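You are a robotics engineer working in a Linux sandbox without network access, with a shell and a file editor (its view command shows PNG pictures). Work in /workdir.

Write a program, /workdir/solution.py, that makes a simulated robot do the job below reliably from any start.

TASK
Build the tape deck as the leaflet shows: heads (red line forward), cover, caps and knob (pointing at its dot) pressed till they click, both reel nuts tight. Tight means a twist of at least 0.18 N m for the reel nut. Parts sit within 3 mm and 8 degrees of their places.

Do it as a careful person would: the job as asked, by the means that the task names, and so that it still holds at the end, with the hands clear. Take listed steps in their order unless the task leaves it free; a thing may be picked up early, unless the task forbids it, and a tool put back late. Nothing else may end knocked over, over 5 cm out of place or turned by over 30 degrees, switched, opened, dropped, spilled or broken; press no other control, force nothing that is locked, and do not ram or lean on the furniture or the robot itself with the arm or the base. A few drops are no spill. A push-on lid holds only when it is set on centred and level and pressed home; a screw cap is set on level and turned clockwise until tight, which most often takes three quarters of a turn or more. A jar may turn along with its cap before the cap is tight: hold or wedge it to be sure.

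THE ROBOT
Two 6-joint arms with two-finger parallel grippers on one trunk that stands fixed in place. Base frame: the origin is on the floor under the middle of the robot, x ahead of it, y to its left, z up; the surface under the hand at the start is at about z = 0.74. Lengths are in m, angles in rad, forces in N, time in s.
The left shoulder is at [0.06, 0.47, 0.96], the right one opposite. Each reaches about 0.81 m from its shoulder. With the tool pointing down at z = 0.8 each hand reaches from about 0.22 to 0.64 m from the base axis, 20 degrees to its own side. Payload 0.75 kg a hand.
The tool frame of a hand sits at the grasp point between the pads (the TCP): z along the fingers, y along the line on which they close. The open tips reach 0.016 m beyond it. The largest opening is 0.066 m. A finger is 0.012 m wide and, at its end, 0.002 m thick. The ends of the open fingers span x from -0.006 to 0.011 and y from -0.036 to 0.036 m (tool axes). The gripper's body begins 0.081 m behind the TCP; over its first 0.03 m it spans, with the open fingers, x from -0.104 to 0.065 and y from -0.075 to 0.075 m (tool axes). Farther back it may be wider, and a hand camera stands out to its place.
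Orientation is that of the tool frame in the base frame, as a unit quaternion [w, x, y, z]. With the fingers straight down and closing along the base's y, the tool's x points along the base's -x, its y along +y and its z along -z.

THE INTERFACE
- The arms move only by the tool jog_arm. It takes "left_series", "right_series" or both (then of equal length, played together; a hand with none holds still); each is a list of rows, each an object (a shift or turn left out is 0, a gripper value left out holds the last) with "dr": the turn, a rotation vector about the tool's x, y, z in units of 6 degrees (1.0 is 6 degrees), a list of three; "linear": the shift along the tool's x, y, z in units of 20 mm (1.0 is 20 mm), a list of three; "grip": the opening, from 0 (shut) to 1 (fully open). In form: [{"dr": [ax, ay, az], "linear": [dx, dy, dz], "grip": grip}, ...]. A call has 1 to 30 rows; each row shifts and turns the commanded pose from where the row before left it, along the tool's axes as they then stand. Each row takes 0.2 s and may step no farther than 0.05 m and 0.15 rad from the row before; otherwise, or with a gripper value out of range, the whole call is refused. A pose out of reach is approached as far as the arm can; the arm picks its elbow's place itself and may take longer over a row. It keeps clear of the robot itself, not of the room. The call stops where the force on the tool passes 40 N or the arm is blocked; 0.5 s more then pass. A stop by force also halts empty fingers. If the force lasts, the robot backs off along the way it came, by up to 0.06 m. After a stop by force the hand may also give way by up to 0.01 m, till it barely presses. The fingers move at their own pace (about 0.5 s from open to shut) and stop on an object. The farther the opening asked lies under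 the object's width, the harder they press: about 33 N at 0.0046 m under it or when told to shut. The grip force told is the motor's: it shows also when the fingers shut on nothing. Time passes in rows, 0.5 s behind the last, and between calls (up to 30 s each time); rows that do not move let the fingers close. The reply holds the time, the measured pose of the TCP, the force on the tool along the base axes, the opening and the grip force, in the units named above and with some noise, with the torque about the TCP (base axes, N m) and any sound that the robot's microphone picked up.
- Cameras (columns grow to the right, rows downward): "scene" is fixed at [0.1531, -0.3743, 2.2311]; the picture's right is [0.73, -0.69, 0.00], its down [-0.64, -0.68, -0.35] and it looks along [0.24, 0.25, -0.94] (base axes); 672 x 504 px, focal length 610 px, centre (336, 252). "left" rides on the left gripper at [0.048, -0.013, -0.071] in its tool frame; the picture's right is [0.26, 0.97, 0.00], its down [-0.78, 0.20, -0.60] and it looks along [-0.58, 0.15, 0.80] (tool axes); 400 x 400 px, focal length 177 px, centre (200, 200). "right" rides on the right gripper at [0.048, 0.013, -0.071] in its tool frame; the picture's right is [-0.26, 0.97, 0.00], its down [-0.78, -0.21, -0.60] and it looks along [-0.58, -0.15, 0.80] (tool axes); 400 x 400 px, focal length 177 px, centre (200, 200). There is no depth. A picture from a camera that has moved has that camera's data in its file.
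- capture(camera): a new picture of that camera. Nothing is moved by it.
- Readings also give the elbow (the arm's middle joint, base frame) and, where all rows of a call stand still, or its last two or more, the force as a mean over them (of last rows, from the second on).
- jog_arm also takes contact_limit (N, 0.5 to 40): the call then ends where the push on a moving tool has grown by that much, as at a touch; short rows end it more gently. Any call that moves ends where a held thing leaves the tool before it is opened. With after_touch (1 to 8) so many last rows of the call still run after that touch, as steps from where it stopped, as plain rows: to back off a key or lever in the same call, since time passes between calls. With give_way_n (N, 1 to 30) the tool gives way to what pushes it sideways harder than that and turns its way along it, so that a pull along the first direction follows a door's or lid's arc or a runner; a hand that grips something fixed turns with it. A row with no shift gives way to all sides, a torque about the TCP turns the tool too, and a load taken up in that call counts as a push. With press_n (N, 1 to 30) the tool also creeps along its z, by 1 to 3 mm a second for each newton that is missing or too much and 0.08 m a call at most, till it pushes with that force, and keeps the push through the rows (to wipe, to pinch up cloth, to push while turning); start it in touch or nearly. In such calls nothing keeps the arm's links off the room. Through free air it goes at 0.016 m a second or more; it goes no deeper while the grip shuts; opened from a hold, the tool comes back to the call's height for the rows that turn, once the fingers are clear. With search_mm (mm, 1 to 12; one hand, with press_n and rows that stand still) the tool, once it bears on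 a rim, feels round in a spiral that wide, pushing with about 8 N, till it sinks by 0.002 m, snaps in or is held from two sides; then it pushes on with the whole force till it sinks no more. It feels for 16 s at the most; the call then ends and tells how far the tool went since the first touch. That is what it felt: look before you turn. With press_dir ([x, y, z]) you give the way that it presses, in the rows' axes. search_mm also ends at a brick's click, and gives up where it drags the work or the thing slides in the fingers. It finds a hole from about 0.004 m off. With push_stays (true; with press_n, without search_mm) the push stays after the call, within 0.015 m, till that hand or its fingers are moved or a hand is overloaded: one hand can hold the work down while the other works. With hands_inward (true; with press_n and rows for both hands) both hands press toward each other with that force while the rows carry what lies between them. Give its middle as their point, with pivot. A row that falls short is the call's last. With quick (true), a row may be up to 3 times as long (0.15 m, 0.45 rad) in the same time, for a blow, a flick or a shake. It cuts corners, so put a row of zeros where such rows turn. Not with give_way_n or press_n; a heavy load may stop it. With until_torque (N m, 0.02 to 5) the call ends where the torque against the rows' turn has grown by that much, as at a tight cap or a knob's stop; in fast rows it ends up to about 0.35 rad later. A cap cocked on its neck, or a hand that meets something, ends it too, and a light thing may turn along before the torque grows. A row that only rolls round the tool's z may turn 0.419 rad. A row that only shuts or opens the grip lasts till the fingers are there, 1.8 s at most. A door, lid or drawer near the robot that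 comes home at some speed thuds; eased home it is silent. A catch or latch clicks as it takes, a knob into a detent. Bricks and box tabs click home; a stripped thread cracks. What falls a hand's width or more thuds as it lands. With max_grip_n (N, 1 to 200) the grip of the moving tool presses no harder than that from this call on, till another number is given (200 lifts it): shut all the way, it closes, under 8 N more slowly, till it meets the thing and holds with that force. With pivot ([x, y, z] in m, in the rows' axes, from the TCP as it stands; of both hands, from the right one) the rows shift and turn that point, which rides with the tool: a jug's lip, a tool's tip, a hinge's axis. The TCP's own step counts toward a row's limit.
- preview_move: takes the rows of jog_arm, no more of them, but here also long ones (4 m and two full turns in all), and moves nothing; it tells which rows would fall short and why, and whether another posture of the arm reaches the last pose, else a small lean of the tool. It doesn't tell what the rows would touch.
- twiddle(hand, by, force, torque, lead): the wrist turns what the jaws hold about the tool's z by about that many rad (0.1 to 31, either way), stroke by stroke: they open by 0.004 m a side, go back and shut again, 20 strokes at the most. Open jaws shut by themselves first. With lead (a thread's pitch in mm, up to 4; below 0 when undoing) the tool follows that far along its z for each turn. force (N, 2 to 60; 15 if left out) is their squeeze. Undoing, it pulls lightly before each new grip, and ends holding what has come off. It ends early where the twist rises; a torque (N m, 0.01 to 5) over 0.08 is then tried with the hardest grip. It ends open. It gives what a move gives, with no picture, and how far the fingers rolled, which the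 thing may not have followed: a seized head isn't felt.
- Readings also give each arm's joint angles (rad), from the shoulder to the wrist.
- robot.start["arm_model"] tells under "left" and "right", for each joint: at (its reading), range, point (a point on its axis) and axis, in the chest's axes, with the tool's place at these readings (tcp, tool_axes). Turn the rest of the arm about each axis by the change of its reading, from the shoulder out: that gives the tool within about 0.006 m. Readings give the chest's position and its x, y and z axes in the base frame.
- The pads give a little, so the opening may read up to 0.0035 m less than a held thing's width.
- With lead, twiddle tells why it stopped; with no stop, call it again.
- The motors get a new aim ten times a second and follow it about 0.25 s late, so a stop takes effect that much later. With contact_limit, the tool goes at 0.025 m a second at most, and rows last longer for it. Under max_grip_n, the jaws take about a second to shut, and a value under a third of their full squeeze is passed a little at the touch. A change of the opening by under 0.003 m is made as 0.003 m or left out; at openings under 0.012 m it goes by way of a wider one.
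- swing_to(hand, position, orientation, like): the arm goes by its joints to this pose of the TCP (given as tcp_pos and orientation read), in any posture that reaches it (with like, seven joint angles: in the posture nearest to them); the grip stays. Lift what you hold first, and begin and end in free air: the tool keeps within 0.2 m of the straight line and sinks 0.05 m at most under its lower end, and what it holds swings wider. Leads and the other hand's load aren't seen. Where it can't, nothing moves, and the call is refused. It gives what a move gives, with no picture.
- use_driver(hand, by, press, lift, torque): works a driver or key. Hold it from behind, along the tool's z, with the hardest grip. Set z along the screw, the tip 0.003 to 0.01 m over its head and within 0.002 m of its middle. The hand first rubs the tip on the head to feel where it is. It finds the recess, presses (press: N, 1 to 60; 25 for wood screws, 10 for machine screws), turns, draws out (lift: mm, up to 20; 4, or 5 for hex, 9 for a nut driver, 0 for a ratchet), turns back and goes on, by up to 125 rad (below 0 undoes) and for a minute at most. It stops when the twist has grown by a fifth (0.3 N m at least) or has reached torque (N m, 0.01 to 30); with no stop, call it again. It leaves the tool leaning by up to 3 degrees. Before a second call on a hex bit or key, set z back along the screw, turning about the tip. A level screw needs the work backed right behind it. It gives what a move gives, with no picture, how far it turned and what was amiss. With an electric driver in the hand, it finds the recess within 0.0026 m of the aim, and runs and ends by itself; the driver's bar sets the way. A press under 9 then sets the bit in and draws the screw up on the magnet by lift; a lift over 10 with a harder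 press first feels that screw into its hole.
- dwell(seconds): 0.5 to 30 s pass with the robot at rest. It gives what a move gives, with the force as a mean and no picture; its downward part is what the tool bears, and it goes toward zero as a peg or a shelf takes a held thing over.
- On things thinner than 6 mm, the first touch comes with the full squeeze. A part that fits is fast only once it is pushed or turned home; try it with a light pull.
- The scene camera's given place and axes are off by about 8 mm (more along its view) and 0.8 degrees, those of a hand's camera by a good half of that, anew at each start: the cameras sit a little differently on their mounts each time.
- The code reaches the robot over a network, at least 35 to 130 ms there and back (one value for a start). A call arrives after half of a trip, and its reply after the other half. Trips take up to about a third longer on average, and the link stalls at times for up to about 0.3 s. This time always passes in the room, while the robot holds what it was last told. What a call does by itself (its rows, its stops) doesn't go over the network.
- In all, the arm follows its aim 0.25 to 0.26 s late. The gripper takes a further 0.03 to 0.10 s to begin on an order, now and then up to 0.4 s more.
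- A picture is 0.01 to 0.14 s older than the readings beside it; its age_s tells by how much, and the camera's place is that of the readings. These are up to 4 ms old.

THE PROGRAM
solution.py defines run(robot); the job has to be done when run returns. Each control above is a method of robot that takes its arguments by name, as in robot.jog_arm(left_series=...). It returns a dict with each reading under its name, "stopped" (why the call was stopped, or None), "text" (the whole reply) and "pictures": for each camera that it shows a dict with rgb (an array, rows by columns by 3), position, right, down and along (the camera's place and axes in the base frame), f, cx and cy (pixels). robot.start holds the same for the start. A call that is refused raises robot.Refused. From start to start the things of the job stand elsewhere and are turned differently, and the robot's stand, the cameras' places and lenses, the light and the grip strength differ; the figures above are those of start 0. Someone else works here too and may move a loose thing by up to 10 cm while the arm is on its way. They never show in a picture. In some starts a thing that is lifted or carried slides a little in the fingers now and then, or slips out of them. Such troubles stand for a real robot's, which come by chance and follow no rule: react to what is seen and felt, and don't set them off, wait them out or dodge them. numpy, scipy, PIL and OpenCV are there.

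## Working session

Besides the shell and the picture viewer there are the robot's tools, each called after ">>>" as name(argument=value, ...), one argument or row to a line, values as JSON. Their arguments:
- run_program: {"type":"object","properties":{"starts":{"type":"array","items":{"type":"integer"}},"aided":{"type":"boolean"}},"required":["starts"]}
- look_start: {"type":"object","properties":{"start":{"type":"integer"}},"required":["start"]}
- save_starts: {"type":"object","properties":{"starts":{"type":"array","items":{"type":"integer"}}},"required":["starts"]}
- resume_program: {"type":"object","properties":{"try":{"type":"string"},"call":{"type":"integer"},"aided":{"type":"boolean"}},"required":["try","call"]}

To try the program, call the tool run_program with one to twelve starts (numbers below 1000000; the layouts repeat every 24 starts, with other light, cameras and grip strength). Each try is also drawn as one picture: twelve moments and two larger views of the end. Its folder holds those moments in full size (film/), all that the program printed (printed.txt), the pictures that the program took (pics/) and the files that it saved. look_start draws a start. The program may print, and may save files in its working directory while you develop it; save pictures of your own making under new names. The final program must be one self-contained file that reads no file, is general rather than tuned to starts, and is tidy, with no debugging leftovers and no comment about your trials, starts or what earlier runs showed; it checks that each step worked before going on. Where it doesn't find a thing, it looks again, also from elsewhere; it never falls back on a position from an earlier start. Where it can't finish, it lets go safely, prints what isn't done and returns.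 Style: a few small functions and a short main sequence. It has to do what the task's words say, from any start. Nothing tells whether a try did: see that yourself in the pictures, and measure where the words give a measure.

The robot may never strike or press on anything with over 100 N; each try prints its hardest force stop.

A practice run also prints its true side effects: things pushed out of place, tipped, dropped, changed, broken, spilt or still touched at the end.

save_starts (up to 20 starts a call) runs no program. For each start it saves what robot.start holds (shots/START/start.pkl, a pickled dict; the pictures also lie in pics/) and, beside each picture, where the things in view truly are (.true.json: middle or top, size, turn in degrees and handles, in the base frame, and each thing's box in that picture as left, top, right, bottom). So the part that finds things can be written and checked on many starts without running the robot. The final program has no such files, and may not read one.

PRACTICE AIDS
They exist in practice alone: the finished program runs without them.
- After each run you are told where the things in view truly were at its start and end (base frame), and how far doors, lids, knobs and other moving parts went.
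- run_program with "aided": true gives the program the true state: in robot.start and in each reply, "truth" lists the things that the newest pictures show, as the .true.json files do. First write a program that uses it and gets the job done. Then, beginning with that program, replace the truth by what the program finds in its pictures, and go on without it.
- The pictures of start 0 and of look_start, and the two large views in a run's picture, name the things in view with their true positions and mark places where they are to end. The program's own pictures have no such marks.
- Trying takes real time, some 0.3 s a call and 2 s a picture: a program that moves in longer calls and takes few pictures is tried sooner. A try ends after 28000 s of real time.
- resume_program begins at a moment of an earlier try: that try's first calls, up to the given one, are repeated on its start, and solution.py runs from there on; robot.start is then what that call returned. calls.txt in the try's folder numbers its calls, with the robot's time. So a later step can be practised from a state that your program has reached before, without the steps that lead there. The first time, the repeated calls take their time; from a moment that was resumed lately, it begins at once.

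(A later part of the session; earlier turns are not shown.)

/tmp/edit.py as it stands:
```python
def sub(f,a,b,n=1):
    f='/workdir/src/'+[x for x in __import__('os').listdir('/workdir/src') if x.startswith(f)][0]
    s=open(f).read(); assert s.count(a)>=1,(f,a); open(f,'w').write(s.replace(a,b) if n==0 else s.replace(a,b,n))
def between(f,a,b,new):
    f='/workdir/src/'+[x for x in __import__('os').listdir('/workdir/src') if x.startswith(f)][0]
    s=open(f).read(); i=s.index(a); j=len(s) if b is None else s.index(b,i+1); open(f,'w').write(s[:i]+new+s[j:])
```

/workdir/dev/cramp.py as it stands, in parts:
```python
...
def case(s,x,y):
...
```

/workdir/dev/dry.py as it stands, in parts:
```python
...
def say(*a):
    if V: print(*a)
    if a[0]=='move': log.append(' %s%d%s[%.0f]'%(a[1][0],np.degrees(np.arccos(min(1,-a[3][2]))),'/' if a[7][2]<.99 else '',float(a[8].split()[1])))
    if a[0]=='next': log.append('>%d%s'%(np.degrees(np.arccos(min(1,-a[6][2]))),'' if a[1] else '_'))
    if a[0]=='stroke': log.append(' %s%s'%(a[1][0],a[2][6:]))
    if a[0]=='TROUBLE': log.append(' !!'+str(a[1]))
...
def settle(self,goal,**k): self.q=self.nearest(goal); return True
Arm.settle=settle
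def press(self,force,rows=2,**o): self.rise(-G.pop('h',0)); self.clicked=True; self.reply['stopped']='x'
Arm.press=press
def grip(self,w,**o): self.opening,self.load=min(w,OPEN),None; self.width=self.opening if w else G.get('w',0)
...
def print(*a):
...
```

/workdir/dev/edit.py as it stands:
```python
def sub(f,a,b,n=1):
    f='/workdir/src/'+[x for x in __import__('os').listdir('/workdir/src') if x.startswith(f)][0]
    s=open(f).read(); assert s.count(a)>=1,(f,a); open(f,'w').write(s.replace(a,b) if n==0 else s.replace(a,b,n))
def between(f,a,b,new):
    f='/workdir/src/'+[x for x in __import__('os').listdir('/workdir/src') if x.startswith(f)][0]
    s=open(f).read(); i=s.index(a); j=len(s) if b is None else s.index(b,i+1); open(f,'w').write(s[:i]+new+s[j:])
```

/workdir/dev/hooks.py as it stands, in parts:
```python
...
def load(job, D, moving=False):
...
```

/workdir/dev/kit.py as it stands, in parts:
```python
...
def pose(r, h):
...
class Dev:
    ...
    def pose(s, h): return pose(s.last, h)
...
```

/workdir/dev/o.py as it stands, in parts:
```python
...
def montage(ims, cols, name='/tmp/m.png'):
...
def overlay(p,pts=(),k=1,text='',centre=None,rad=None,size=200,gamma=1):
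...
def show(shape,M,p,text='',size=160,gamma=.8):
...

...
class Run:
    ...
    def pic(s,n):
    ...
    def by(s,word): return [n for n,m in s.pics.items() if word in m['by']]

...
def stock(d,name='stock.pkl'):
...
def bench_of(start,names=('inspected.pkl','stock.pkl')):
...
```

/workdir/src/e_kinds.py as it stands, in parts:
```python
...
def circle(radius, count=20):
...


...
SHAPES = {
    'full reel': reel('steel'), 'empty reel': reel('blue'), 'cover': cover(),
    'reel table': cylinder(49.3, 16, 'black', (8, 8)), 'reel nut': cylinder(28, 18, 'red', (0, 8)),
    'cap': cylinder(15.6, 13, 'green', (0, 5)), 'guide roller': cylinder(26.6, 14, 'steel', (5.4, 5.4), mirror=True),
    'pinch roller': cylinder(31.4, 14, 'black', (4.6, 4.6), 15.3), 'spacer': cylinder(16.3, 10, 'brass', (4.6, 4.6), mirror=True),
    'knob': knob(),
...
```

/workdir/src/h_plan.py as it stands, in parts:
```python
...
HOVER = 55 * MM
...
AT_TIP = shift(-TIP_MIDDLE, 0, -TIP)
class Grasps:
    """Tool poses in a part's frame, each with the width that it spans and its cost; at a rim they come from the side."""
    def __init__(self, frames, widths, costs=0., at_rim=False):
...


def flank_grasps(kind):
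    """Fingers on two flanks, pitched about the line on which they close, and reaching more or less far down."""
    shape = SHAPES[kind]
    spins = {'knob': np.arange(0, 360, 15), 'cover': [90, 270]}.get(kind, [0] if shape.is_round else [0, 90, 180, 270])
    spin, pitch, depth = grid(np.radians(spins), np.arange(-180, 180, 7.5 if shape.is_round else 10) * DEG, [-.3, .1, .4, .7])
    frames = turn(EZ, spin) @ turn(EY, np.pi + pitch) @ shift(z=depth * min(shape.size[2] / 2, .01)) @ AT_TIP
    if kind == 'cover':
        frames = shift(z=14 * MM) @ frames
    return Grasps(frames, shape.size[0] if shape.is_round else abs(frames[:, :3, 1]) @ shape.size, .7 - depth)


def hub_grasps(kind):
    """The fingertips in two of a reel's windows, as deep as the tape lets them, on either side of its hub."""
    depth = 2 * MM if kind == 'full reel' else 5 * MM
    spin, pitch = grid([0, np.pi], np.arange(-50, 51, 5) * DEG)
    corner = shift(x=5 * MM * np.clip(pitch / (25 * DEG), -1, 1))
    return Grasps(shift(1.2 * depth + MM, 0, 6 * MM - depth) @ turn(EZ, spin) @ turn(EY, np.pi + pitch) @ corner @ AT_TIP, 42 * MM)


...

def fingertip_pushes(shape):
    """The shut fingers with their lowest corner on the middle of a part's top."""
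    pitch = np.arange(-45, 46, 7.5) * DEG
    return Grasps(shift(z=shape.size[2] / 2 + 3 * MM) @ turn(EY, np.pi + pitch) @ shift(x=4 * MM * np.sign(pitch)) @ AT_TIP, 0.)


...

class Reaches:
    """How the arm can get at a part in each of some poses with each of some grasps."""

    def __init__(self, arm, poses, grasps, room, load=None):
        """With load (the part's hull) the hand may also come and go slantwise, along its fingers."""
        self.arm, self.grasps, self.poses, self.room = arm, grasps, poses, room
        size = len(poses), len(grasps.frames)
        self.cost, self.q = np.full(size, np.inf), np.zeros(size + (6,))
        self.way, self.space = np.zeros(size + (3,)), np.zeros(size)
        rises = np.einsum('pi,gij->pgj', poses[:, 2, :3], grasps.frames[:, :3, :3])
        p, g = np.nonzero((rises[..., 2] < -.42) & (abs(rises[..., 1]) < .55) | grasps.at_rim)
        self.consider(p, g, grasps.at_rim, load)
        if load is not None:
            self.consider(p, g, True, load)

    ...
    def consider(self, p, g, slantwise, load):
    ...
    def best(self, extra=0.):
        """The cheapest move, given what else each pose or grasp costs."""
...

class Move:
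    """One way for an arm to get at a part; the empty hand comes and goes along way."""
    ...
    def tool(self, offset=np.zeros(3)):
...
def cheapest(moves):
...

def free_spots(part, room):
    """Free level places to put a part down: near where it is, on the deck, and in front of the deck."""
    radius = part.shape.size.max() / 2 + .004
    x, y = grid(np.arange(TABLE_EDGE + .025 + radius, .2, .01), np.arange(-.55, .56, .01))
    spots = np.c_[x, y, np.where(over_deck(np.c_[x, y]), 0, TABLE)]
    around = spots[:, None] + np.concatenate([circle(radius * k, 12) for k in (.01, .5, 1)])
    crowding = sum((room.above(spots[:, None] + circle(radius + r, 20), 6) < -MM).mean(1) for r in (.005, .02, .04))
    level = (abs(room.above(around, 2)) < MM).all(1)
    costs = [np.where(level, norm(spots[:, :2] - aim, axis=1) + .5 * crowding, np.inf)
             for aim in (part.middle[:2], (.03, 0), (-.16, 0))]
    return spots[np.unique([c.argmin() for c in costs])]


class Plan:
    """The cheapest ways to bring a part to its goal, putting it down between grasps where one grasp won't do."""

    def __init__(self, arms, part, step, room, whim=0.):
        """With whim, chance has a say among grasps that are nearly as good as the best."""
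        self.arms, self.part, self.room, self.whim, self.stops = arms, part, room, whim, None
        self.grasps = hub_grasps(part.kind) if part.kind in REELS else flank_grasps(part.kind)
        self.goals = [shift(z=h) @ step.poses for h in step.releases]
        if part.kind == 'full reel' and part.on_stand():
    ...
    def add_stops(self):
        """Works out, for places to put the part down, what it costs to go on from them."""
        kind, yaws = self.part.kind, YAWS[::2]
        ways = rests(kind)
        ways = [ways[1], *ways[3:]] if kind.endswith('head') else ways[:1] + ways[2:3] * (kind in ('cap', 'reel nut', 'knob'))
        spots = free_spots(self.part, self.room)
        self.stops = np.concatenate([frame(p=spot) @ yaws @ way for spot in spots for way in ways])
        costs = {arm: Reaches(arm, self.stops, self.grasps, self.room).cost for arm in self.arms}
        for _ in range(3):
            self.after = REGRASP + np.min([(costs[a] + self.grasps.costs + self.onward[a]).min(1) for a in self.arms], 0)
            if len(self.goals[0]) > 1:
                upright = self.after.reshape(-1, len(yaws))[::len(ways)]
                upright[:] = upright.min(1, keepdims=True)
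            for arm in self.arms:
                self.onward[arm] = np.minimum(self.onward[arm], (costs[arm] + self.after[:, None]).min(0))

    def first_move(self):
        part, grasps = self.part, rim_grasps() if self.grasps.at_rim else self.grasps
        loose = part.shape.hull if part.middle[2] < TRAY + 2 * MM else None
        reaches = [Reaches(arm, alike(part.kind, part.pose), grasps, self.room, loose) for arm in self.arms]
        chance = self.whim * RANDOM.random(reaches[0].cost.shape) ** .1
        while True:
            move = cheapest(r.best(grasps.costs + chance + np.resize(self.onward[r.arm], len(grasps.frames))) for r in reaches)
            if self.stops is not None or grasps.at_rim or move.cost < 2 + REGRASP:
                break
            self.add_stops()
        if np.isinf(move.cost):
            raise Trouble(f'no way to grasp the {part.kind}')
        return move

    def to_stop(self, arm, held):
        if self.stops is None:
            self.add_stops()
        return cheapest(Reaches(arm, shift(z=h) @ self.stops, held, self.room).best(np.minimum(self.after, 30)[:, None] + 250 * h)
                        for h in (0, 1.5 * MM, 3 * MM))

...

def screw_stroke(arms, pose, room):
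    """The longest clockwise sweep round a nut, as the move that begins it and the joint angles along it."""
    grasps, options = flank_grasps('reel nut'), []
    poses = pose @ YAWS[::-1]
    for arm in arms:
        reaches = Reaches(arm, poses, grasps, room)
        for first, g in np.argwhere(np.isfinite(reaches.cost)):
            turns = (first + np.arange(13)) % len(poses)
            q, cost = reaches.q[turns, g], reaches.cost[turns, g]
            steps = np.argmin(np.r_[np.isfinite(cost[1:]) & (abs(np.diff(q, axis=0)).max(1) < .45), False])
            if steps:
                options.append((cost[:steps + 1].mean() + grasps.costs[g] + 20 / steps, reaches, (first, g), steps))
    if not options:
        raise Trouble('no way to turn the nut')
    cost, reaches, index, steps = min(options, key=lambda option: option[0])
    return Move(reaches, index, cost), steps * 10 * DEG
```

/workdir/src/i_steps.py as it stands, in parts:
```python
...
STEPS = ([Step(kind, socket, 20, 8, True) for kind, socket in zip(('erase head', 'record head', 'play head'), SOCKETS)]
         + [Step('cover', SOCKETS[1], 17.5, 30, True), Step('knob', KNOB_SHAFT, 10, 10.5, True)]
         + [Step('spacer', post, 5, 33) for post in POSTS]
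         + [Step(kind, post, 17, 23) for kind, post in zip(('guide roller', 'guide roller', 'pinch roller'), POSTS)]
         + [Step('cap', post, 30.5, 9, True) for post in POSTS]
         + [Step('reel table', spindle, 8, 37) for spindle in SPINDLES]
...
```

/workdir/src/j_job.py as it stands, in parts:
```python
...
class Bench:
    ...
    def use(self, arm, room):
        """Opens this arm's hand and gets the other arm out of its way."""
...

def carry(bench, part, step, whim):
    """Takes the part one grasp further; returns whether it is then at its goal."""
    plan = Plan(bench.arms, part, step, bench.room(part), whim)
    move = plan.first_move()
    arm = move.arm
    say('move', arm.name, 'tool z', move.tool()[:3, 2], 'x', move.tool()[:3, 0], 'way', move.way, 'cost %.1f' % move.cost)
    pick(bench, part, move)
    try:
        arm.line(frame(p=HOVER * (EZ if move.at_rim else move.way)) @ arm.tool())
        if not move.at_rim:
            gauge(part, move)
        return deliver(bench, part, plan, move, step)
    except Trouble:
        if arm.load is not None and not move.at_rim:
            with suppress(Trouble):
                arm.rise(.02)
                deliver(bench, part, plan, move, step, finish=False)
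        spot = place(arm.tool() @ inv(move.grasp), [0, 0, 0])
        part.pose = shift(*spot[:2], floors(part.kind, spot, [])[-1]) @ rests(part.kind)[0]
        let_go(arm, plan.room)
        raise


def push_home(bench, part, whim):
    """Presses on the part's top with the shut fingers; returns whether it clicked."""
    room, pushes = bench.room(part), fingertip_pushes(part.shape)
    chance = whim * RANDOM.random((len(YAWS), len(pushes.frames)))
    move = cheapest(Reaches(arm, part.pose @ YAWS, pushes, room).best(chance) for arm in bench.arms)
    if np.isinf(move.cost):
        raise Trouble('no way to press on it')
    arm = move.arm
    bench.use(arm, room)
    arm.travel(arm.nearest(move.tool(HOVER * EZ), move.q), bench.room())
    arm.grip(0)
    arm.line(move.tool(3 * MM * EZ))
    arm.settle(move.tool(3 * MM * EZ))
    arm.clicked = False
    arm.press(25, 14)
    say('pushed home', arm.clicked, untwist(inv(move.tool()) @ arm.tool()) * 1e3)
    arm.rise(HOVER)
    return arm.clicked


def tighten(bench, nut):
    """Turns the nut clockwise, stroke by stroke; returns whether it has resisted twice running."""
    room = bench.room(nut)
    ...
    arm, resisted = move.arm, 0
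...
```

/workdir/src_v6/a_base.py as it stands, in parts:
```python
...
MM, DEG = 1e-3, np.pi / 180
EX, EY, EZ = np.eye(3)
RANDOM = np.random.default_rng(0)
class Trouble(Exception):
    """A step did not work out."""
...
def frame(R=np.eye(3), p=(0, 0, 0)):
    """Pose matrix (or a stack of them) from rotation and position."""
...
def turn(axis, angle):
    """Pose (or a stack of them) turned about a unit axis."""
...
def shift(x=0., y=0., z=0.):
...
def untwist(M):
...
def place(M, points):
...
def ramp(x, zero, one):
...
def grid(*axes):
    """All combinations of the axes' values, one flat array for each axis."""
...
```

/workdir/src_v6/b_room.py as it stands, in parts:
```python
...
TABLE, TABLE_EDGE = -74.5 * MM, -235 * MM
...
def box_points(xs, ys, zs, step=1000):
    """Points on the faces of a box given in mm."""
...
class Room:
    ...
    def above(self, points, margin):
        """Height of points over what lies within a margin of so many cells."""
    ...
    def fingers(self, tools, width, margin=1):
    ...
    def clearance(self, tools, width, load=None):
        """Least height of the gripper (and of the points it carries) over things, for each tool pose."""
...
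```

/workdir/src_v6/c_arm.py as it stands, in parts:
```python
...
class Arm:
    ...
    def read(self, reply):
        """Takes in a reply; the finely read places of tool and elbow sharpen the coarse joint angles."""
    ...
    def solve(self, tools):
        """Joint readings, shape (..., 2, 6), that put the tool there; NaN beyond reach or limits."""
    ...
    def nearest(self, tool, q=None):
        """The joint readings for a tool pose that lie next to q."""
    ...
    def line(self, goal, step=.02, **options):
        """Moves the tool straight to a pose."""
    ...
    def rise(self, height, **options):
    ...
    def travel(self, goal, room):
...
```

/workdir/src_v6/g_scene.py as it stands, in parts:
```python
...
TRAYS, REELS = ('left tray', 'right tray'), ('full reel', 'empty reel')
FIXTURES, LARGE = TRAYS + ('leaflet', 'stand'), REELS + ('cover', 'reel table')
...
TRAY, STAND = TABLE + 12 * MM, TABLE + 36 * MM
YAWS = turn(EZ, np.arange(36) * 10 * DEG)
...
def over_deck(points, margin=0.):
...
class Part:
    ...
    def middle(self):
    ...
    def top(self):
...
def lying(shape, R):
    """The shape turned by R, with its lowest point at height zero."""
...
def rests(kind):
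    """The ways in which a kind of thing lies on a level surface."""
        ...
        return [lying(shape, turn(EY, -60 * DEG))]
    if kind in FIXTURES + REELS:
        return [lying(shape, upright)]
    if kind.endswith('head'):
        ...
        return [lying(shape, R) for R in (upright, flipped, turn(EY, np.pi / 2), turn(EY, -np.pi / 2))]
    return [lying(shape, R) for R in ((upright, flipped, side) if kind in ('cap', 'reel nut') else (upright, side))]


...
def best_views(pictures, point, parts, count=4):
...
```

```bash
cd /workdir && cp -r src src_v7 && cat > /tmp/e1.py <<'E'
exec(open('/workdir/dev/edit.py').read())
between('h_','def fingertip_pushes','class Reaches','''def fingertip_pushes():
    """The shut fingers with their lowest corner just over a point."""
    pitch, roll = grid(np.arange(-45, 46, 7.5) * DEG, np.radians([-30, -15, 0, 15, 30]))
    frames = shift(z=3 * MM) @ turn(EX, roll) @ turn(EY, np.pi + pitch) @ shift(x=4 * MM * np.sign(pitch)) @ AT_TIP
    return Grasps(frames, 0., 3 * abs(roll))


def spun(pose):
    """The turn about a round part's axis that brings its y level."""
    return turn(EZ, np.arctan2(pose[2, 1], pose[2, 0]))


def alike(kind, pose):
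    """All poses in which the part looks and works the same."""
    if not SHAPES[kind].is_round or kind == 'knob':
        return pose[None]
    if kind in REELS:
        return pose @ YAWS[::12]
    poses = pose @ spun(pose) @ YAWS
    return poses if kind in ONE_WAY_UP or pose[2, 2] > .9 else np.r_[poses, poses @ turn(EX, np.pi)]


''')
sub('h_','''    def __init__(self, arm, poses, grasps, room, load=None):
        """With load (the part's hull) the hand may also come and go slantwise, along its fingers."""
''','''    def __init__(self, arm, poses, grasps, room, slantwise=False, load=None):
        """The hand comes and goes from above or, if it may, slantwise along its fingers; load is the part's hull."""
''')
sub('h_','''        if load is not None:
            self.consider(p, g, True, load)''','''        if slantwise and not grasps.at_rim:
            self.consider(p, g, True, load)''')
between('h_','def free_spots','class Plan','''def free_places(part, room, arms, yaws):
    """Spots to put a part down, near it or within both arms' reach, and at which of the yaws it has room there."""
    half = part.shape.size[:2] / 2 + 5 * MM
    x, y = grid(np.arange(TABLE_EDGE, .2, .01), np.arange(-.6, .61, .01))
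    spots = np.c_[x, y, np.where(over_deck(np.c_[x, y]), 0, TABLE)]
    footprints = place(yaws, box_points(*np.c_[-half, half] / MM, (0, 0), 10))
    level = np.array([(abs(room.above(spots[:, None] + F, 2)) < MM).all(1) & (x + F[:, 0].min() > TABLE_EDGE + .012)
                      for F in footprints]).T
    crowding = sum(ramp(room.above(spots[:, None] + circle(half[0] + r, 20), 2), 0, -r - .005).mean(1) for r in (.005, .02, .04))
    left, right = (np.maximum(norm(spots[:, :2] - arm.cal[:2], axis=1), .5) for arm in arms)
    distances = [norm(spots[:, :2] - part.middle[:2], axis=1), np.maximum(left, right) + over_deck(spots),
                 np.maximum(left, right + .06), np.maximum(left + .06, right), np.maximum(left, right) + ~over_deck(spots)]
    chosen = np.unique([np.where(level.any(1), d + .25 * crowding - .03 * level.mean(1), np.inf).argmin() for d in distances])
    return spots[chosen], level[chosen]


def stop_ways(part):
    """The ways in which a part may be put down between two grasps, upright first."""
    ways = rests(part.kind)
    if part.kind.endswith('head'):
        return [ways[1], *ways[3:]]
    if part.pose[2, 2] > .9 or part.kind in REELS:
        return ways[:1]
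    spin = inv(spun(part.pose)) if part.kind == 'knob' else np.eye(4)
    return ways[:1] + [lying(part.shape, turn(EY, angle) @ spin) for angle in (np.pi / 2, -np.pi / 2)]


''')
between('h_','        kind, yaws = self.part.kind, YAWS[::2]','        for _ in range(3):','''        ways, yaws = stop_ways(self.part), YAWS[::2]
        spots, level = free_places(self.part, self.room, self.arms, yaws)
        self.stops = np.concatenate([frame(p=spot) @ yaws @ way for spot in spots for way in ways])
        self.cramped = np.where(np.repeat(level, len(ways), 0), 0, np.inf).reshape(-1, 1)
        costs = {arm: Reaches(arm, self.stops, self.grasps, self.room).cost + self.cramped for arm in self.arms}
''')
sub('h_','''        loose = part.shape.hull if part.middle[2] < TRAY + 2 * MM else None
        reaches = [Reaches(arm, alike(part.kind, part.pose), grasps, self.room, loose) for arm in self.arms]
''','''        loose = part.shape.hull if part.middle[2] < TRAY + 2 * MM else None
        reaches = [Reaches(arm, alike(part.kind, part.pose), grasps, self.room, loose is not None, loose) for arm in self.arms]
''')
sub('h_','''        if np.isinf(move.cost):
            raise Trouble(f'no way to grasp the {part.kind}')
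        return move
''','''        return move
''')
sub('h_','''        return cheapest(Reaches(arm, shift(z=h) @ self.stops, held, self.room).best(np.minimum(self.after, 30)[:, None] + 250 * h)
                        for h in (0, 1.5 * MM, 3 * MM))''','''        after = np.minimum(self.after, 30)[:, None] + self.cramped
        return cheapest(Reaches(arm, shift(z=h) @ self.stops, held, self.room).best(after + 250 * h) for h in (0, 1.5 * MM, 3 * MM))''')
sub('h_','''def screw_stroke''','''def touch_move(arms, part, room, whim, leeway=0.):
    """The cheapest way to set the shut fingertips on a part's top, within some leeway of its middle."""
    pushes, offsets = fingertip_pushes(), np.r_[[[0, 0, 0]], circle(leeway, 6 * (leeway > 0))]
    poses = np.concatenate(frame(p=np.r_[part.middle[:2], part.top()] + offsets)[:, None] @ YAWS)
    extra = pushes.costs + 2 * (np.arange(len(poses)) >= len(YAWS))[:, None] + whim * RANDOM.random((len(poses), len(pushes.frames)))
    move = cheapest(Reaches(arm, poses, pushes, room, leeway > 0).best(extra) for arm in arms)
    if np.isinf(move.cost):
        raise Trouble('there is no way to get at it')
    return move


def drag_offset(arms, part, move, room):
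    """The free shift of a touched part that leaves the most ways to grasp it."""
    offsets = circle(1, 16)[:, None] * np.arange(1, 13)[:, None] * .01
    tools, middles = frame(p=offsets) @ move.tool(), part.middle + offsets
    free = ((room.clearance(tools, 0) > 2 * MM) & (abs(move.arm.solve(tools) - move.q).max(-1) < .7).any(-1)
            & (room.above(offsets[:, :, None] + place(part.pose, .7 * part.shape.hull), 0) > 0).all(-1)
            & (room.above(middles, 0) < .03) & (middles[..., 0] > TABLE_EDGE + .04))
    ends = offsets[:, 1::2][np.logical_and.accumulate(free, 1)[:, 1::2]]
    if not len(ends):
        raise Trouble('it is hemmed in')
    poses = np.concatenate(frame(p=part.middle + ends)[:, None] @ YAWS[::3] @ frame(alike(part.kind, part.pose)[0, :3, :3]))
    grasps = flank_grasps(part.kind)
    few = Grasps(grasps.frames[2::4], grasps.widths[2::4])
    ease = sum(np.exp(-Reaches(arm, poses, few, room).cost / 3).reshape(len(ends), -1).mean(1) for arm in arms)
    nearness = -norm((part.middle + ends - move.arm.cal[:3])[:, :2], axis=1)
    return ends[np.argmax(np.sqrt(ease / (ease.max() + 1e-9)) - 4 * norm(ends, axis=1) * (ease.max() > 0) + .5 * nearness)]


def screw_stroke''')
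sub('g_','''PEGS =''','''ONE_WAY_UP = ('cap', 'reel nut')
PEGS =''')
sub('g_',"kind in ('cap', 'reel nut') else","kind in ONE_WAY_UP else")
between('j_','def push_home','def tighten','''def push_home(bench, part, whim):
    """Presses on the part's top with the shut fingers; returns whether it clicked."""
    move = touch_move(bench.arms, part, bench.room(part), whim)
    touch(bench, move, 25, 14)
    say('pushed home', move.arm.clicked, untwist(inv(move.tool()) @ move.arm.tool()) * 1e3)
    move.arm.rise(HOVER)
    return move.arm.clicked


''')
sub('j_','''def carry(bench, part, step, whim):
    """Takes the part one grasp further; returns whether it is then at its goal."""
    plan = Plan(bench.arms, part, step, bench.room(part), whim)
    move = plan.first_move()
    arm = move.arm
''','''def touch(bench, move, force, rows):
    """Sets the shut fingertips down as the move has them, and presses."""
    arm, room, clear = move.arm, bench.room(), move.tool(3 * MM * move.way)
    bench.use(arm, room)
    arm.travel(arm.nearest(move.tool(HOVER * move.way), move.q), room)
    arm.grip(0)
    arm.line(clear)
    arm.settle(clear)
    arm.clicked = False
    arm.press(force, rows)


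def drag(bench, part, whim):
    """Draws a part that cannot be grasped into the open, with the shut fingertips on its top."""
    room = bench.room(part)
    move = touch_move(bench.arms, part, room, whim, .3 * part.shape.size[0])
    offset = drag_offset(bench.arms, part, move, room)
    say('drag', move.arm.name, 'tool z', move.tool()[:3, 2], 'x', move.tool()[:3, 0], 'at', (move.pose[:3, 3] - part.middle) * 1e3, 'by', offset * 1e3, 'cost %.1f' % move.cost)
    touch(bench, move, 3, 5)
    move.arm.line(frame(p=offset) @ move.arm.tool(), step=.005, press_n=3, press_dir=(-move.tool()[2, :3]).tolist())
    move.arm.line(frame(p=HOVER * move.way) @ move.arm.tool())
    part.pose = frame(p=offset) @ part.pose


def carry(bench, part, step, whim):
    """Takes the part one grasp further; returns whether it is then at its goal."""
    plan = Plan(bench.arms, part, step, bench.room(part), whim)
    move = plan.first_move()
    arm = move.arm
    if np.isinf(move.cost):
        drag(bench, part, whim)
        return False
''')
E
python3 /tmp/e1.py && python3 - <<'E'
s=open('/workdir/dev/dry.py').read()
s=s.replace("    if a[0]=='stroke'","    if a[0]=='drag': log.append(' DRAG%s%d%s'%(a[1][0],np.degrees(np.arccos(min(1,-a[3][2]))),np.int32(a[9][:2])))\n    if a[0]=='stroke'")
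s=s.replace("def press(self,force,rows=2,**o): self.rise(-G.pop('h',0))","def press(self,force,rows=2,**o): self.rise(-G.pop('h',0)*(force!=3))")
open('/workdir/dev/dry.py','w').write(s)
E
export OMP_NUM_THREADS=1 OPENBLAS_NUM_THREADS=1; (python3 dev/dry.py 61 67 68 55 62 > /tmp/d1.txt 2>&1 & python3 dev/dry.py 59 49 71 65 51 > /tmp/d2.txt 2>&1; wait; cat /tmp/d1.txt /tmp/d2.txt)
```

```text
61 21s  | eras r29[1]>29 | reco l49[3]>49 | play r40[3]>40 | cove l49[2]>49 | knob r7[0]>7 | spac r0[0]>0 | spac r37[3]>37 | spac l0[3]>0_ r0[0]>0 | guid r7[0]>7 | guid r7[0]>7 | pinc r7[0]>7 | cap r7[0]>7 | cap r7[0]>7 | cap r7[0]>7 | reel l45[3]>44 | reel r7[0]>7 | full l61/[2]>87 | empt r5[0]>4 | reel r7[0]>7 r120 | reel r7[0]>7 r120
67 36s  | eras r50[4]>40 | reco r40[4]>40 | play l10[5]>9_ r50[2]>40 | cove l20[6]>19_ r0[1]>0 | knob r25[1]>7 | spac l37[2]>37 | spac l0[3]>0_ r0[0]>0 | spac l15[3]>15_ r0[0]>0 | guid r7[0]>7 | guid r7[0]>7 | pinc r10[1]>22 | cap r7[0]>7 | cap r7[0]>7 | cap r7[0]>7 | reel r15[0]>15 | reel l7[3]>7_ r7[0]>7 | full l61/[3]>87 | empt r5[0]>4 | reel r7[0]>7 r120 | reel r7[0]>7 r120
68 50s  | eras l20[3]>19_ r9[0]>9 | reco l0[8]>0_ r50[3]>40 | play l40[5]>49_ r9[0]>9 | cove l10[5]>9_ r9[1]>9 | knob r15[0]>15 | spac r22[1]>22 | spac l7[3]>7_ r0[0]>0 | spac l0[3]>0_ r0[0]>0 | guid DRAGr7[ 14 -14] DRAGr15[14 14] r15[1]>15 | guid r7[0]>7 | pinc r7[0]>7 | cap r7[0]>7 | cap r7[0]>7 | cap r7[0]>7 | reel l7[4]>7_ r22[1]>22 | reel r15[1]>15 | full l65/[4]>87 | empt r4[0]>4 | reel r22[0]>22 r110 | reel r7[0]>7 r120
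55 58s  | eras DRAGl29[  0 -60] l19[8]>19_ r59[2]>29 | reco l10[5]>10_ l49[2]>40 | play l40[7]>49_ r59[2]>29 | cove l19[2]>19 | knob l7[0]>7 | spac l0[0]>0 | spac l15[6]>15_ r0[0]>0 | spac l37[2]>37 | guid r30[1]>29 | guid r7[0]>7 | pinc r7[0]>7 | cap r29[1]>29 | cap r7[0]>7 | cap r7[0]>7 | reel l22[1]>22 | reel r15[0]>15 | full l57/[2]>87 | empt r10[0]>9 | reel r37[1]>37 l110 | reel r14[0]>15 r120
62 51s  | eras r26[11]>40_ l39[5]>50_ r9[0]>9 | reco DRAGl7[22 55] l9[5]>10_ r60[2]>29 | play l19[5]>19_ r60[2]>29 | cove l10[0]>9 | knob l7[0]>7 | spac l26[3]>52 | spac DRAGl29[-45 110] l29[3]>29 | spac l22[1]>22 | guid r15[6]>15_ l0[0]>0 | guid MISSING | pinc r7[0]>7 | cap r0[3]>0_ l0[0]>0 | cap r7[0]>7 | cap r7[0]>7 | reel l30[1]>29 | reel r7[0]>7 | full l65/[2]>87 | empt r4[0]>4 | reel r45[2]>44 l120 | reel r7[0]>7 r120
59 142s  | eras DRAGl37[-15  36] DRAGl29[ 14 -14] DRAGl29[-14  14] DRAGl29[ 14 -14] DRAGl29[-14  14] DRAGl29[ 14 -14] !!FAIL it does not get to its place at [ 25 231 -64] | reco l40[5]>49_ r9[0]>9 | play l40[7]>49_ r40[2]>49 | cove l10[3]>9_ r9[0]>9 | knob l22[3]>22_ r7[0]>7 | spac r7[0]>7 | spac l15[3]>15_ r0[0]>0 | spac l0[3]>0_ r0[0]>0 | guid DRAGr16[-14  14] DRAGr16[14 14] r15[2]>15 | guid r22[1]>22 | pinc DRAGr7[ 28 -28] r7[0]>7 | cap r7[0]>7 | cap r7[0]>7 | cap r7[0]>7 | reel l15[3]>15_ r15[1]>15 | reel r29[1]>29 | full l57/[4]>87 | empt r4[0]>4 | reel r22[0]>22 r120 | reel r7[0]>7 r120
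49 114s  | eras l20[3]>19_ r9[0]>9 | reco DRAGl29[-92  38] l40[5]>49_ r9[0]>9 | play l40[9]>49_ r30[5]>59_ r9[0]>9 | cove DRAGl7[-30  73] DRAGl7[ 0 80] DRAGl7[  0 -20] DRAGl7[ 0 20] DRAGl7[  0 -20] DRAGl7[ 0 20] !!FAIL it does not get to its place at [-189  667  -56] | knob l30[1]>29 | spac l30[2]>29 | spac r22[1]>22 | spac l7[3]>7_ r0[0]>0 | guid r7[0]>7 | guid r7[0]>7 | pinc r7[0]>7 | cap r7[0]>7 | cap r7[0]>7 | cap r7[0]>7 | reel l7[3]>7_ r22[1]>22 | reel r15[0]>15 | full l61/[4]>87 | empt r5[0]>4 | reel r37[2]>52 r110 | reel r7[0]>7 r120
71 86s  | eras l0[8]>0_ r30[3]>59 | reco l40[5]>50_ r9[0]>9 | play l49[4]>49 | cove l40[3]>40 | knob l7[5]>7_ r37[2]>52 | spac l15[1]>15 | spac r0[0]>0 | spac l0[3]>0_ r0[0]>0 | guid DRAGr16[18 -7] DRAGr22[14 14] r29[3]>29 | guid r0[1]>37 | pinc r7[0]>7 | cap r30[1]>29 | cap r7[0]>7 | cap r7[0]>7 | reel l45[2]>44 | reel r15[0]>15 | full l61/[2]>87 | empt r15[0]>15 | reel r45[2]>44 r60 | reel r15[0]>15 r120
65 63s  | eras l10[6]>9_ r59[2]>29 | reco l9[5]>10_ r49[2]>40 | play DRAGl7[ 0 60] l10[5]>10_ r49[2]>40 | cove l20[0]>19 | knob l7[0]>7 | spac l15[1]>15 | spac l0[3]>0_ r0[0]>0 | spac l37[2]>37 | guid !!FAIL there is no way to get at it at [166 -36 -67] | guid r7[0]>7 | pinc r7[0]>7 | cap r30[1]>29 | cap r7[0]>7 | cap r7[0]>7 | reel l22[1]>22 | reel r7[0]>7 | full l61/[2]>87 | empt r4[0]>4 | reel r37[1]>37 l110 | reel r7[0]>7 r120
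51 40s  | eras l30/[6]>59_ r9[0]>9 | reco l40[6]>49_ r59[2]>29 | play l39[2]>50 | cove l20[1]>19 | knob l7[0]>7 | spac l0[0]>0 | spac l0[3]>0_ r0[0]>0 | spac l45[3]>44 | guid DRAGr7[  0 -20] DRAGr7[ -7 -18] DRAGr7[  0 -80] r15[1]>15 | guid r7[0]>7 | pinc r7[0]>7 | cap r15[1]>15 | cap r7[0]>7 | cap r7[0]>7 | reel l30[1]>29 | reel r7[0]>7 | full l65/[2]>87 | empt r5[0]>4 | reel r22[0]>22 r110 | reel r7[0]>7 r120
```

```bash
cd /workdir && cat > /tmp/t1.py <<'E'
exec(open('/workdir/dev/cramp.py').read().split("if __name__")[0])
def dbg(s,x,y,i):
    b,p=case(s,x,y)
    for j in range(i):
        q=min([q for q in b.parts if q.kind==STEPS[j].kind and not q.fitted],key=lambda q:norm(q.middle-STEPS[j].goal[:3,3])); q.pose=STEPS[j].goal; q.fitted=True
    room=b.room(p); plan=Plan(b.arms,p,STEPS[i],room); print(s,p.kind,p.pose[:3,:3].round(2).tolist(),[a.cal[:3].round(3) for a in b.arms]); print('direct',{a.name:(int(np.isfinite(o).sum()),o.min()) for a,o in plan.onward.items()})
    plan.add_stops(); n=len(stop_ways(p))
    for k,(S,A,C) in enumerate(zip(plan.stops.reshape(-1,n*18,4,4),plan.after.reshape(-1,n,18),plan.cramped.reshape(-1,n,18))):
        print(np.int32(S[0,:3,3]*1e3),'level',np.isfinite(C[0]).sum(),'after',A.min(1),[int(np.isfinite(Reaches(a,S,plan.grasps,room).cost+C.reshape(-1,1)).sum()) for a in b.arms])
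    print('onward',{a.name:(int(np.isfinite(o).sum()),o.min()) for a,o in plan.onward.items()})
    print('first',[int(np.isfinite(Reaches(a,alike(p.kind,p.pose),plan.grasps,room,True,p.shape.hull).cost).sum()) for a in b.arms],plan.first_move().cost)
dbg(49,-158,513,3); dbg(49,115,393,1); dbg(59,27,208,0)
E
export OMP_NUM_THREADS=1 OPENBLAS_NUM_THREADS=1; python3 /tmp/t1.py
```

```text
49 cover [[-0.89, 0.45, 0.0], [0.45, 0.89, 0.0], [0.0, 0.0, -1.0]] [array([-0.471,  0.666,  0.149]), array([-0.471, -0.272,  0.146])]
direct {'left': (0, np.float64(inf)), 'right': (63, np.float64(0.10285099814787849))}
[-184  180  -56] level 2 after [3.744   inf   inf] [104, 44]
[-184  200  -56] level 2 after [2.744   inf   inf] [114, 40]
[-144  510  -56] level 18 after [5.45  inf  inf] [1452, 0]
[ 35 130  17] level 2 after [3.742   inf   inf] [0, 56]
onward {'left': (96, np.float64(2.8466554496333356)), 'right': (67, np.float64(0.10285099814787849))}
first [26, 0] inf
49 record head [[-0.6, -0.0, -0.8], [0.8, 0.0, -0.6], [0.0, -1.0, 0.0]] [array([-0.471,  0.666,  0.149]), array([-0.471, -0.272,  0.146])]
direct {'left': (0, np.float64(inf)), 'right': (123, np.float64(0.10285099814787849))}
[-194  160  -56] level 18 after [2.706 7.175 7.216 5.766 5.069] [4420, 4812]
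[-194  200  -56] level 18 after [2.706 7.175 7.216 5.766 5.069] [5698, 4518]
[-194  230  -56] level 18 after [2.706 7.175 7.216 5.766 5.069] [6298, 3876]
[-114  150   18] level 16 after [2.706 7.175 7.175 4.469 5.069] [2690, 5034]
[115 390 -56] level 18 after [5.869 7.175 7.216 7.175 7.175] [1644, 0]
onward {'left': (496, np.float64(2.8085947242470066)), 'right': (496, np.float64(0.10285099814787849))}
first [0, 0] inf
59 erase head [[-0.7, -0.0, 0.71], [0.71, -0.0, 0.7], [0.0, 1.0, 0.0]] [array([-0.47 ,  0.671,  0.147]), array([-0.468, -0.265,  0.146])]
direct {'left': (1, np.float64(3.541151618209068)), 'right': (121, np.float64(0.10450980450217172))}
[-194  140  -56] level 18 after [2.709 7.176 7.176 4.887 4.473] [2860, 5082]
[-194  220  -56] level 18 after [2.709 7.176 7.176 5.213 4.473] [5924, 4442]
[-194  240  -56] level 18 after [2.709 7.176 7.176 5.086 4.473] [6188, 3980]
[-114  150   18] level 16 after [2.709 7.176 7.176 4.473 4.473] [2706, 5280]
[ 25 150  18] level 18 after [3.164 7.182 7.221 4.603 4.473] [726, 1928]
onward {'left': (496, np.float64(2.8112333924066633)), 'right': (496, np.float64(0.10450980450217172))}
first [0, 0] inf
```

```bash
cd /workdir && cat > /tmp/t2.py <<'E'
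exec(open('/workdir/dev/o.py').read())
for s in range(48,72):
    try: b=bench_of(s)
    except Exception as e: print(s,'none'); continue
    c=[p for p in b.parts if p.kind=='cover']
    T=[t for f in glob.glob(f'/workdir/shots/{s%24}/pics/*.true.json') for t in json.load(open(f))['things'] if 'cover' in t['name']][:1]
    print(s,[(p.pose[2,:3].round(1),round(float(p.score),2),p.checked) for p in c],[{k:v for k,v in t.items() if k not in('box','name')} for t in T])
R=Run(20,49); b=bench_of(49); c=[p for p in b.parts if p.kind=='cover'][0]
ps=best_views([R.pic(n) for n in R.by('look<survey')],c.middle,[],4)
montage([show(c.shape,c.pose,p,size=300) for p in ps]+[overlay(p,centre=c.middle,rad=.09,size=300) for p in ps],len(ps))
E
export OMP_NUM_THREADS=1 OPENBLAS_NUM_THREADS=1; python3 /tmp/t2.py
```

```text
48 [(array([0., 0., 1.]), 1.68, False)] []
49 [(array([ 0.,  0., -1.]), 1.39, False)] []
50 [(array([0., 0., 1.]), 1.21, False)] []
51 [(array([0., 0., 1.]), 1.19, False)] []
52 [(array([0., 0., 1.]), 1.0, False)] []
53 [(array([0., 0., 1.]), 1.55, False)] []
54 [(array([0., 0., 1.]), 1.41, False)] []
55 [(array([0., 0., 1.]), 1.32, False)] []
56 [(array([0., 0., 1.]), 1.54, False)] []
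57 [(array([0., 0., 1.]), 1.53, False)] []
58 [(array([0., 0., 1.]), 1.54, False)] []
59 [(array([0., 0., 1.]), 1.3, False)] []
60 [(array([0., 0., 1.]), 1.77, False)] []
61 [(array([0., 0., 1.]), 1.29, True)] []
62 [(array([0., 0., 1.]), 1.41, True)] []
63 [(array([0., 0., 1.]), 1.28, True)] []
64 none
65 [(array([0., 0., 1.]), 1.22, True)] []
66 [(array([0., 0., 1.]), 1.43, True)] []
67 [(array([0., 0., 1.]), 1.39, True)] []
68 [(array([0., 0., 1.]), 1.19, True)] []
69 none
70 [(array([0., 0., 1.]), 1.2, True)] []
71 [(array([0., 0., 1.]), 1.26, True)] []
```

View /tmp/m.png

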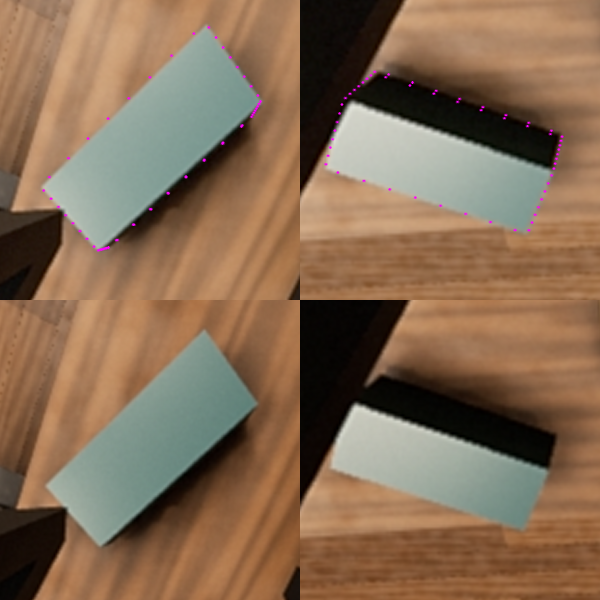

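```bash
cd /workdir && cat > /tmp/e2.py <<'E'
exec(open('/workdir/dev/edit.py').read())
sub('g_','''    if kind in FIXTURES + REELS:
        return [lying(shape, upright)]''','''    if kind in FIXTURES + REELS + ('cover',):
        return [lying(shape, upright)]''')
sub('g_','''    if kind == 'cover':
        return [lying(shape, R) for R in (upright, flipped, turn(EY, np.pi / 2), turn(EY, -np.pi / 2))]
''','')
between('h_','def drag_offset','def screw_stroke','''def drag_offset(plan, move):
    """The free shift of a touched part that makes it easiest to grasp."""
    part, room, offsets = plan.part, plan.room, circle(1, 16)[:, None] * np.arange(1, 13)[:, None] * .01
    tools, middles = frame(p=offsets) @ move.tool(), part.middle + offsets
    free = ((room.clearance(tools, 0) > 2 * MM) & (abs(move.arm.solve(tools) - move.q).max(-1) < .7).any(-1)
            & (room.above(offsets[:, :, None] + place(part.pose, .7 * part.shape.hull), 0) > 0).all(-1)
            & (room.above(middles, 0) < .03) & (middles[..., 0] > TABLE_EDGE + .04))
    ends = offsets[:, 2::3][np.logical_and.accumulate(free, 1)[:, 2::3]]
    if not len(ends):
        raise Trouble('it is hemmed in')
    poses = np.concatenate(frame(p=ends)[:, None] @ alike(part.kind, part.pose)[::2])
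    costs = [Reaches(arm, poses, plan.grasps, room).cost + plan.grasps.costs + plan.onward[arm] for arm in plan.arms]
    ease = np.exp(-np.array(costs) / 2).sum(0).reshape(len(ends), -1).sum(1)
    if not ease.any():
        return ends[np.argmin(norm(part.middle + ends - move.arm.cal[:3], axis=1) - .5 * norm(ends, axis=1))]
    return ends[np.argmax(np.log(ease + 1e-30) - 15 * norm(ends, axis=1))]


''')
sub('j_','''def drag(bench, part, whim):
    """Draws a part that cannot be grasped into the open, with the shut fingertips on its top."""
    room = bench.room(part)
    move = touch_move(bench.arms, part, room, whim, .3 * part.shape.size[0])
    offset = drag_offset(bench.arms, part, move, room)
''','''def drag(bench, part, plan):
    """Draws a part that cannot be grasped into the open, with the shut fingertips on its top."""
    move = touch_move(bench.arms, part, plan.room, plan.whim, .3 * part.shape.size[0])
    offset = drag_offset(plan, move)
''')
sub('j_','drag(bench, part, whim)\n        return','drag(bench, part, plan)\n        return')
E
python3 /tmp/e2.py; python3 - <<'E'
import pickle,glob,numpy as np
for f in glob.glob('/workdir/runs/020_start49/stock.pkl'):
    D=pickle.load(open(f,'rb'))
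    for p in D['parts']:
        if p['kind']=='cover' and p['pose'][2,2]<0: p['pose']=p['pose']@np.diag([1,-1,-1,1.])
    pickle.dump(D,open(f,'wb'))
E
export OMP_NUM_THREADS=1 OPENBLAS_NUM_THREADS=1; (python3 dev/dry.py 68 55 62 63 66 > /tmp/d1.txt 2>&1 & python3 dev/dry.py 59 49 71 51 > /tmp/d2.txt 2>&1; wait; cat /tmp/d1.txt /tmp/d2.txt | tr '|' '\n' | grep -E "^[0-9]|DRAG|!!|MISS|JUMP|_.*_" )
```

```text
68 47s  
 guid !!FAIL it is hemmed in at [ 133 -211  -67] 
55 58s  
 eras DRAGl29[  0 -60] l19[8]>19_ r59[2]>29 
62 48s  
 eras r26[11]>40_ l39[5]>50_ r9[0]>9 
 reco DRAGl7[27 11] l9[5]>10_ r60[2]>29 
 spac DRAGl29[-45 110] l29[3]>29 
 guid MISSING 
63 124s  
 knob l19[8]>22_ l30[5]>59_ l7[0]>7 
66 54s  
 eras DRAGr0[30  0] r31[10]>40_ l40[5]>49_ r9[0]>9 
 spac MISSING 
 guid !!FAIL there is no way to get at it at [288  64 -56] 
59 137s  
 eras DRAGl37[-22  55] DRAGl22[  0 -30] DRAGl29[ 0 30] DRAGl22[  0 -30] DRAGl29[ 0 30] DRAGl22[  0 -30] !!FAIL it does not get to its place at [  4 234 -64] 
 guid DRAGr16[ 0 30] r15[2]>15 
 pinc DRAGr7[ 27 -11] r7[0]>7 
49 76s  
 reco DRAGl29[-55  22] l30[5]>59_ r9[0]>9 
 play l40[9]>49_ r30[5]>59_ r9[0]>9 
71 86s  
 guid DRAGr16[30  0] r22[4]>22 
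51 48s  
 guid DRAGr7[  0 -30] DRAGr7[ 0 30] DRAGr7[  0 -30] DRAGr7[ 0 30] DRAGr7[  0 -30] DRAGr7[ 0 30] !!FAIL it does not get to its place at [173 -95 -67] 
```

```bash
cd /workdir && cat > /tmp/e3.py <<'E'
exec(open('/workdir/dev/edit.py').read())
between('h_','def touch_move','def screw_stroke','''def touch_moves(arms, part, room, whim, leeway=0.):
    """The cheapest ways to set the shut fingertips on a part's top, within some leeway of its middle."""
    pushes, offsets, moves = fingertip_pushes(), np.r_[[[0, 0, 0]], circle(leeway, 6 * (leeway > 0))], []
    poses = np.concatenate(frame(p=np.r_[part.middle[:2], part.top()] + offsets)[:, None] @ YAWS)
    for arm in arms:
        reaches = Reaches(arm, poses, pushes, room, leeway > 0)
        cost = reaches.cost + pushes.costs + 2 * (np.arange(len(poses)) >= len(YAWS))[:, None]
        order = np.argsort(cost + whim * RANDOM.random(cost.shape), axis=None)[:min(150, np.isfinite(cost).sum())]
        moves += [Move(reaches, index, cost[index]) for index in zip(*np.unravel_index(order, cost.shape))]
    if not moves:
        raise Trouble('there is no way to get at it')
    return moves


def best_drag(plan):
    """A touch on a part and a free shift from there that makes the part easiest to grasp."""
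    part, room, offsets = plan.part, plan.room, circle(1, 24)[:, None] * np.arange(1, 16)[:, None] * .01
    moves, middles = touch_moves(plan.arms, part, room, 8, .3 * part.shape.size[0]), part.middle + offsets
    open_ground = ((room.above(offsets[:, :, None] + place(part.pose, .7 * part.shape.hull), 0) > 0).all(-1)
                   & (room.above(middles, 0) < .03) & (middles[..., 0] > TABLE_EDGE + .04))
    costs = []
    for move in moves:
        tools = frame(p=offsets) @ move.tool()
        free = open_ground & (room.clearance(tools, 0) > 2 * MM) & (abs(move.arm.solve(tools) - move.q).max(-1) < .8).any(-1)
        costs.append(np.where(np.logical_and.accumulate(free, 1), move.cost, np.inf)[:, 2::3])
    possible = np.isfinite(costs).any(0)
    ends, costs = offsets[:, 2::3][possible], np.array(costs)[:, possible]
    if not len(ends):
        raise Trouble('it is hemmed in')
    poses = np.concatenate(frame(p=ends)[:, None] @ alike(part.kind, part.pose)[::3])
    ease = sum(np.exp(-(Reaches(arm, poses, plan.grasps, room).cost + plan.onward[arm]) / 2) for arm in plan.arms)
    ease = ease.reshape(len(ends), -1).sum(1)
    if ease.any():
        worth = np.log(ease + 1e-30) - 15 * norm(ends, axis=1) - .5 * costs.min(0)
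    else:
        worth = .5 * norm(ends, axis=1) - norm(part.middle + ends - moves[0].arm.cal[:3], axis=1)
    return moves[costs[:, worth.argmax()].argmin()], ends[worth.argmax()]


''')
sub('j_','''    move = touch_move(bench.arms, part, plan.room, plan.whim, .3 * part.shape.size[0])
    offset = drag_offset(plan, move)
''','''    move, offset = best_drag(plan)
''')
sub('j_','''    move = touch_move(bench.arms, part, bench.room(part), whim)
''','''    moves = touch_moves(bench.arms, part, bench.room(part), 0)
    move = min(moves, key=lambda move: move.cost + whim * RANDOM.random())
''')
between('h_','def flank_grasps','def hub_grasps','''def flank_grasps(kind):
    """Fingers on two flanks, pitched about the line on which they close, and reaching more or less far down."""
    shape = SHAPES[kind]
    sides = {'knob': turn(EZ, np.arange(0, 360, 15) * DEG), 'cover': shift(z=14 * MM) @ YAWS[[9, 27]]}.get(kind, YAWS[:1])
    if kind.endswith('head'):
        sides = np.r_[YAWS[::9], shift(z=-4 * MM) @ turn(EX, [np.pi / 2, -np.pi / 2])]
    side, pitch, depth = grid(range(len(sides)), np.arange(-180, 180, 7.5 if shape.is_round else 10) * DEG, [-.3, .1, .4, .7])
    frames = sides[side] @ turn(EY, np.pi + pitch) @ shift(z=depth * min(shape.size[2] / 2, .01)) @ AT_TIP
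    widths = shape.size[0] if shape.is_round else np.ptp(frames[:, :3, 1] @ shape.hull.T, axis=1)
    return Grasps(frames, widths, .7 - depth + 3 * (abs(frames[:, 2, 1]) > .5) * (1.7 - depth))


''')
E
python3 /tmp/e3.py; export OMP_NUM_THREADS=1 OPENBLAS_NUM_THREADS=1; (python3 dev/dry.py 68 55 62 65 > /tmp/d1.txt 2>&1 & python3 dev/dry.py 59 49 71 51 > /tmp/d2.txt 2>&1; wait; cat /tmp/d1.txt /tmp/d2.txt | tr '|' '\n' | grep -E "^[0-9]|DRAG|!!|MISS|JUMP|_.*_|Err" )
```

```text
68 65s  
 guid DRAGr15[-25  14] r7[1]>7 
55 67s  
62 76s  
 eras r26[11]>40_ l39[5]>50_ r9[0]>9 
 reco DRAGl7[21 21] l9[5]>10_ r60[2]>29 
 spac DRAGl29[-31 115] l29[3]>29 
 guid MISSING 
65 76s  
 guid !!FAIL there is no way to get at it at [166 -36 -67] 
59 128s  
 eras l29[12]>29_ l40[5]>49_ r9[0]>9 
 guid DRAGr16[ 7 28] r22[2]>22 
 pinc DRAGr7[ 25 -15] r7[0]>7 
49 93s  
 play l40[9]>49_ r30[5]>59_ r9[0]>9 
71 113s  
 guid DRAGr22[28  7] r29[3]>29 
51 46s  
 guid DRAGr7[   0 -120] r15[1]>15 
```

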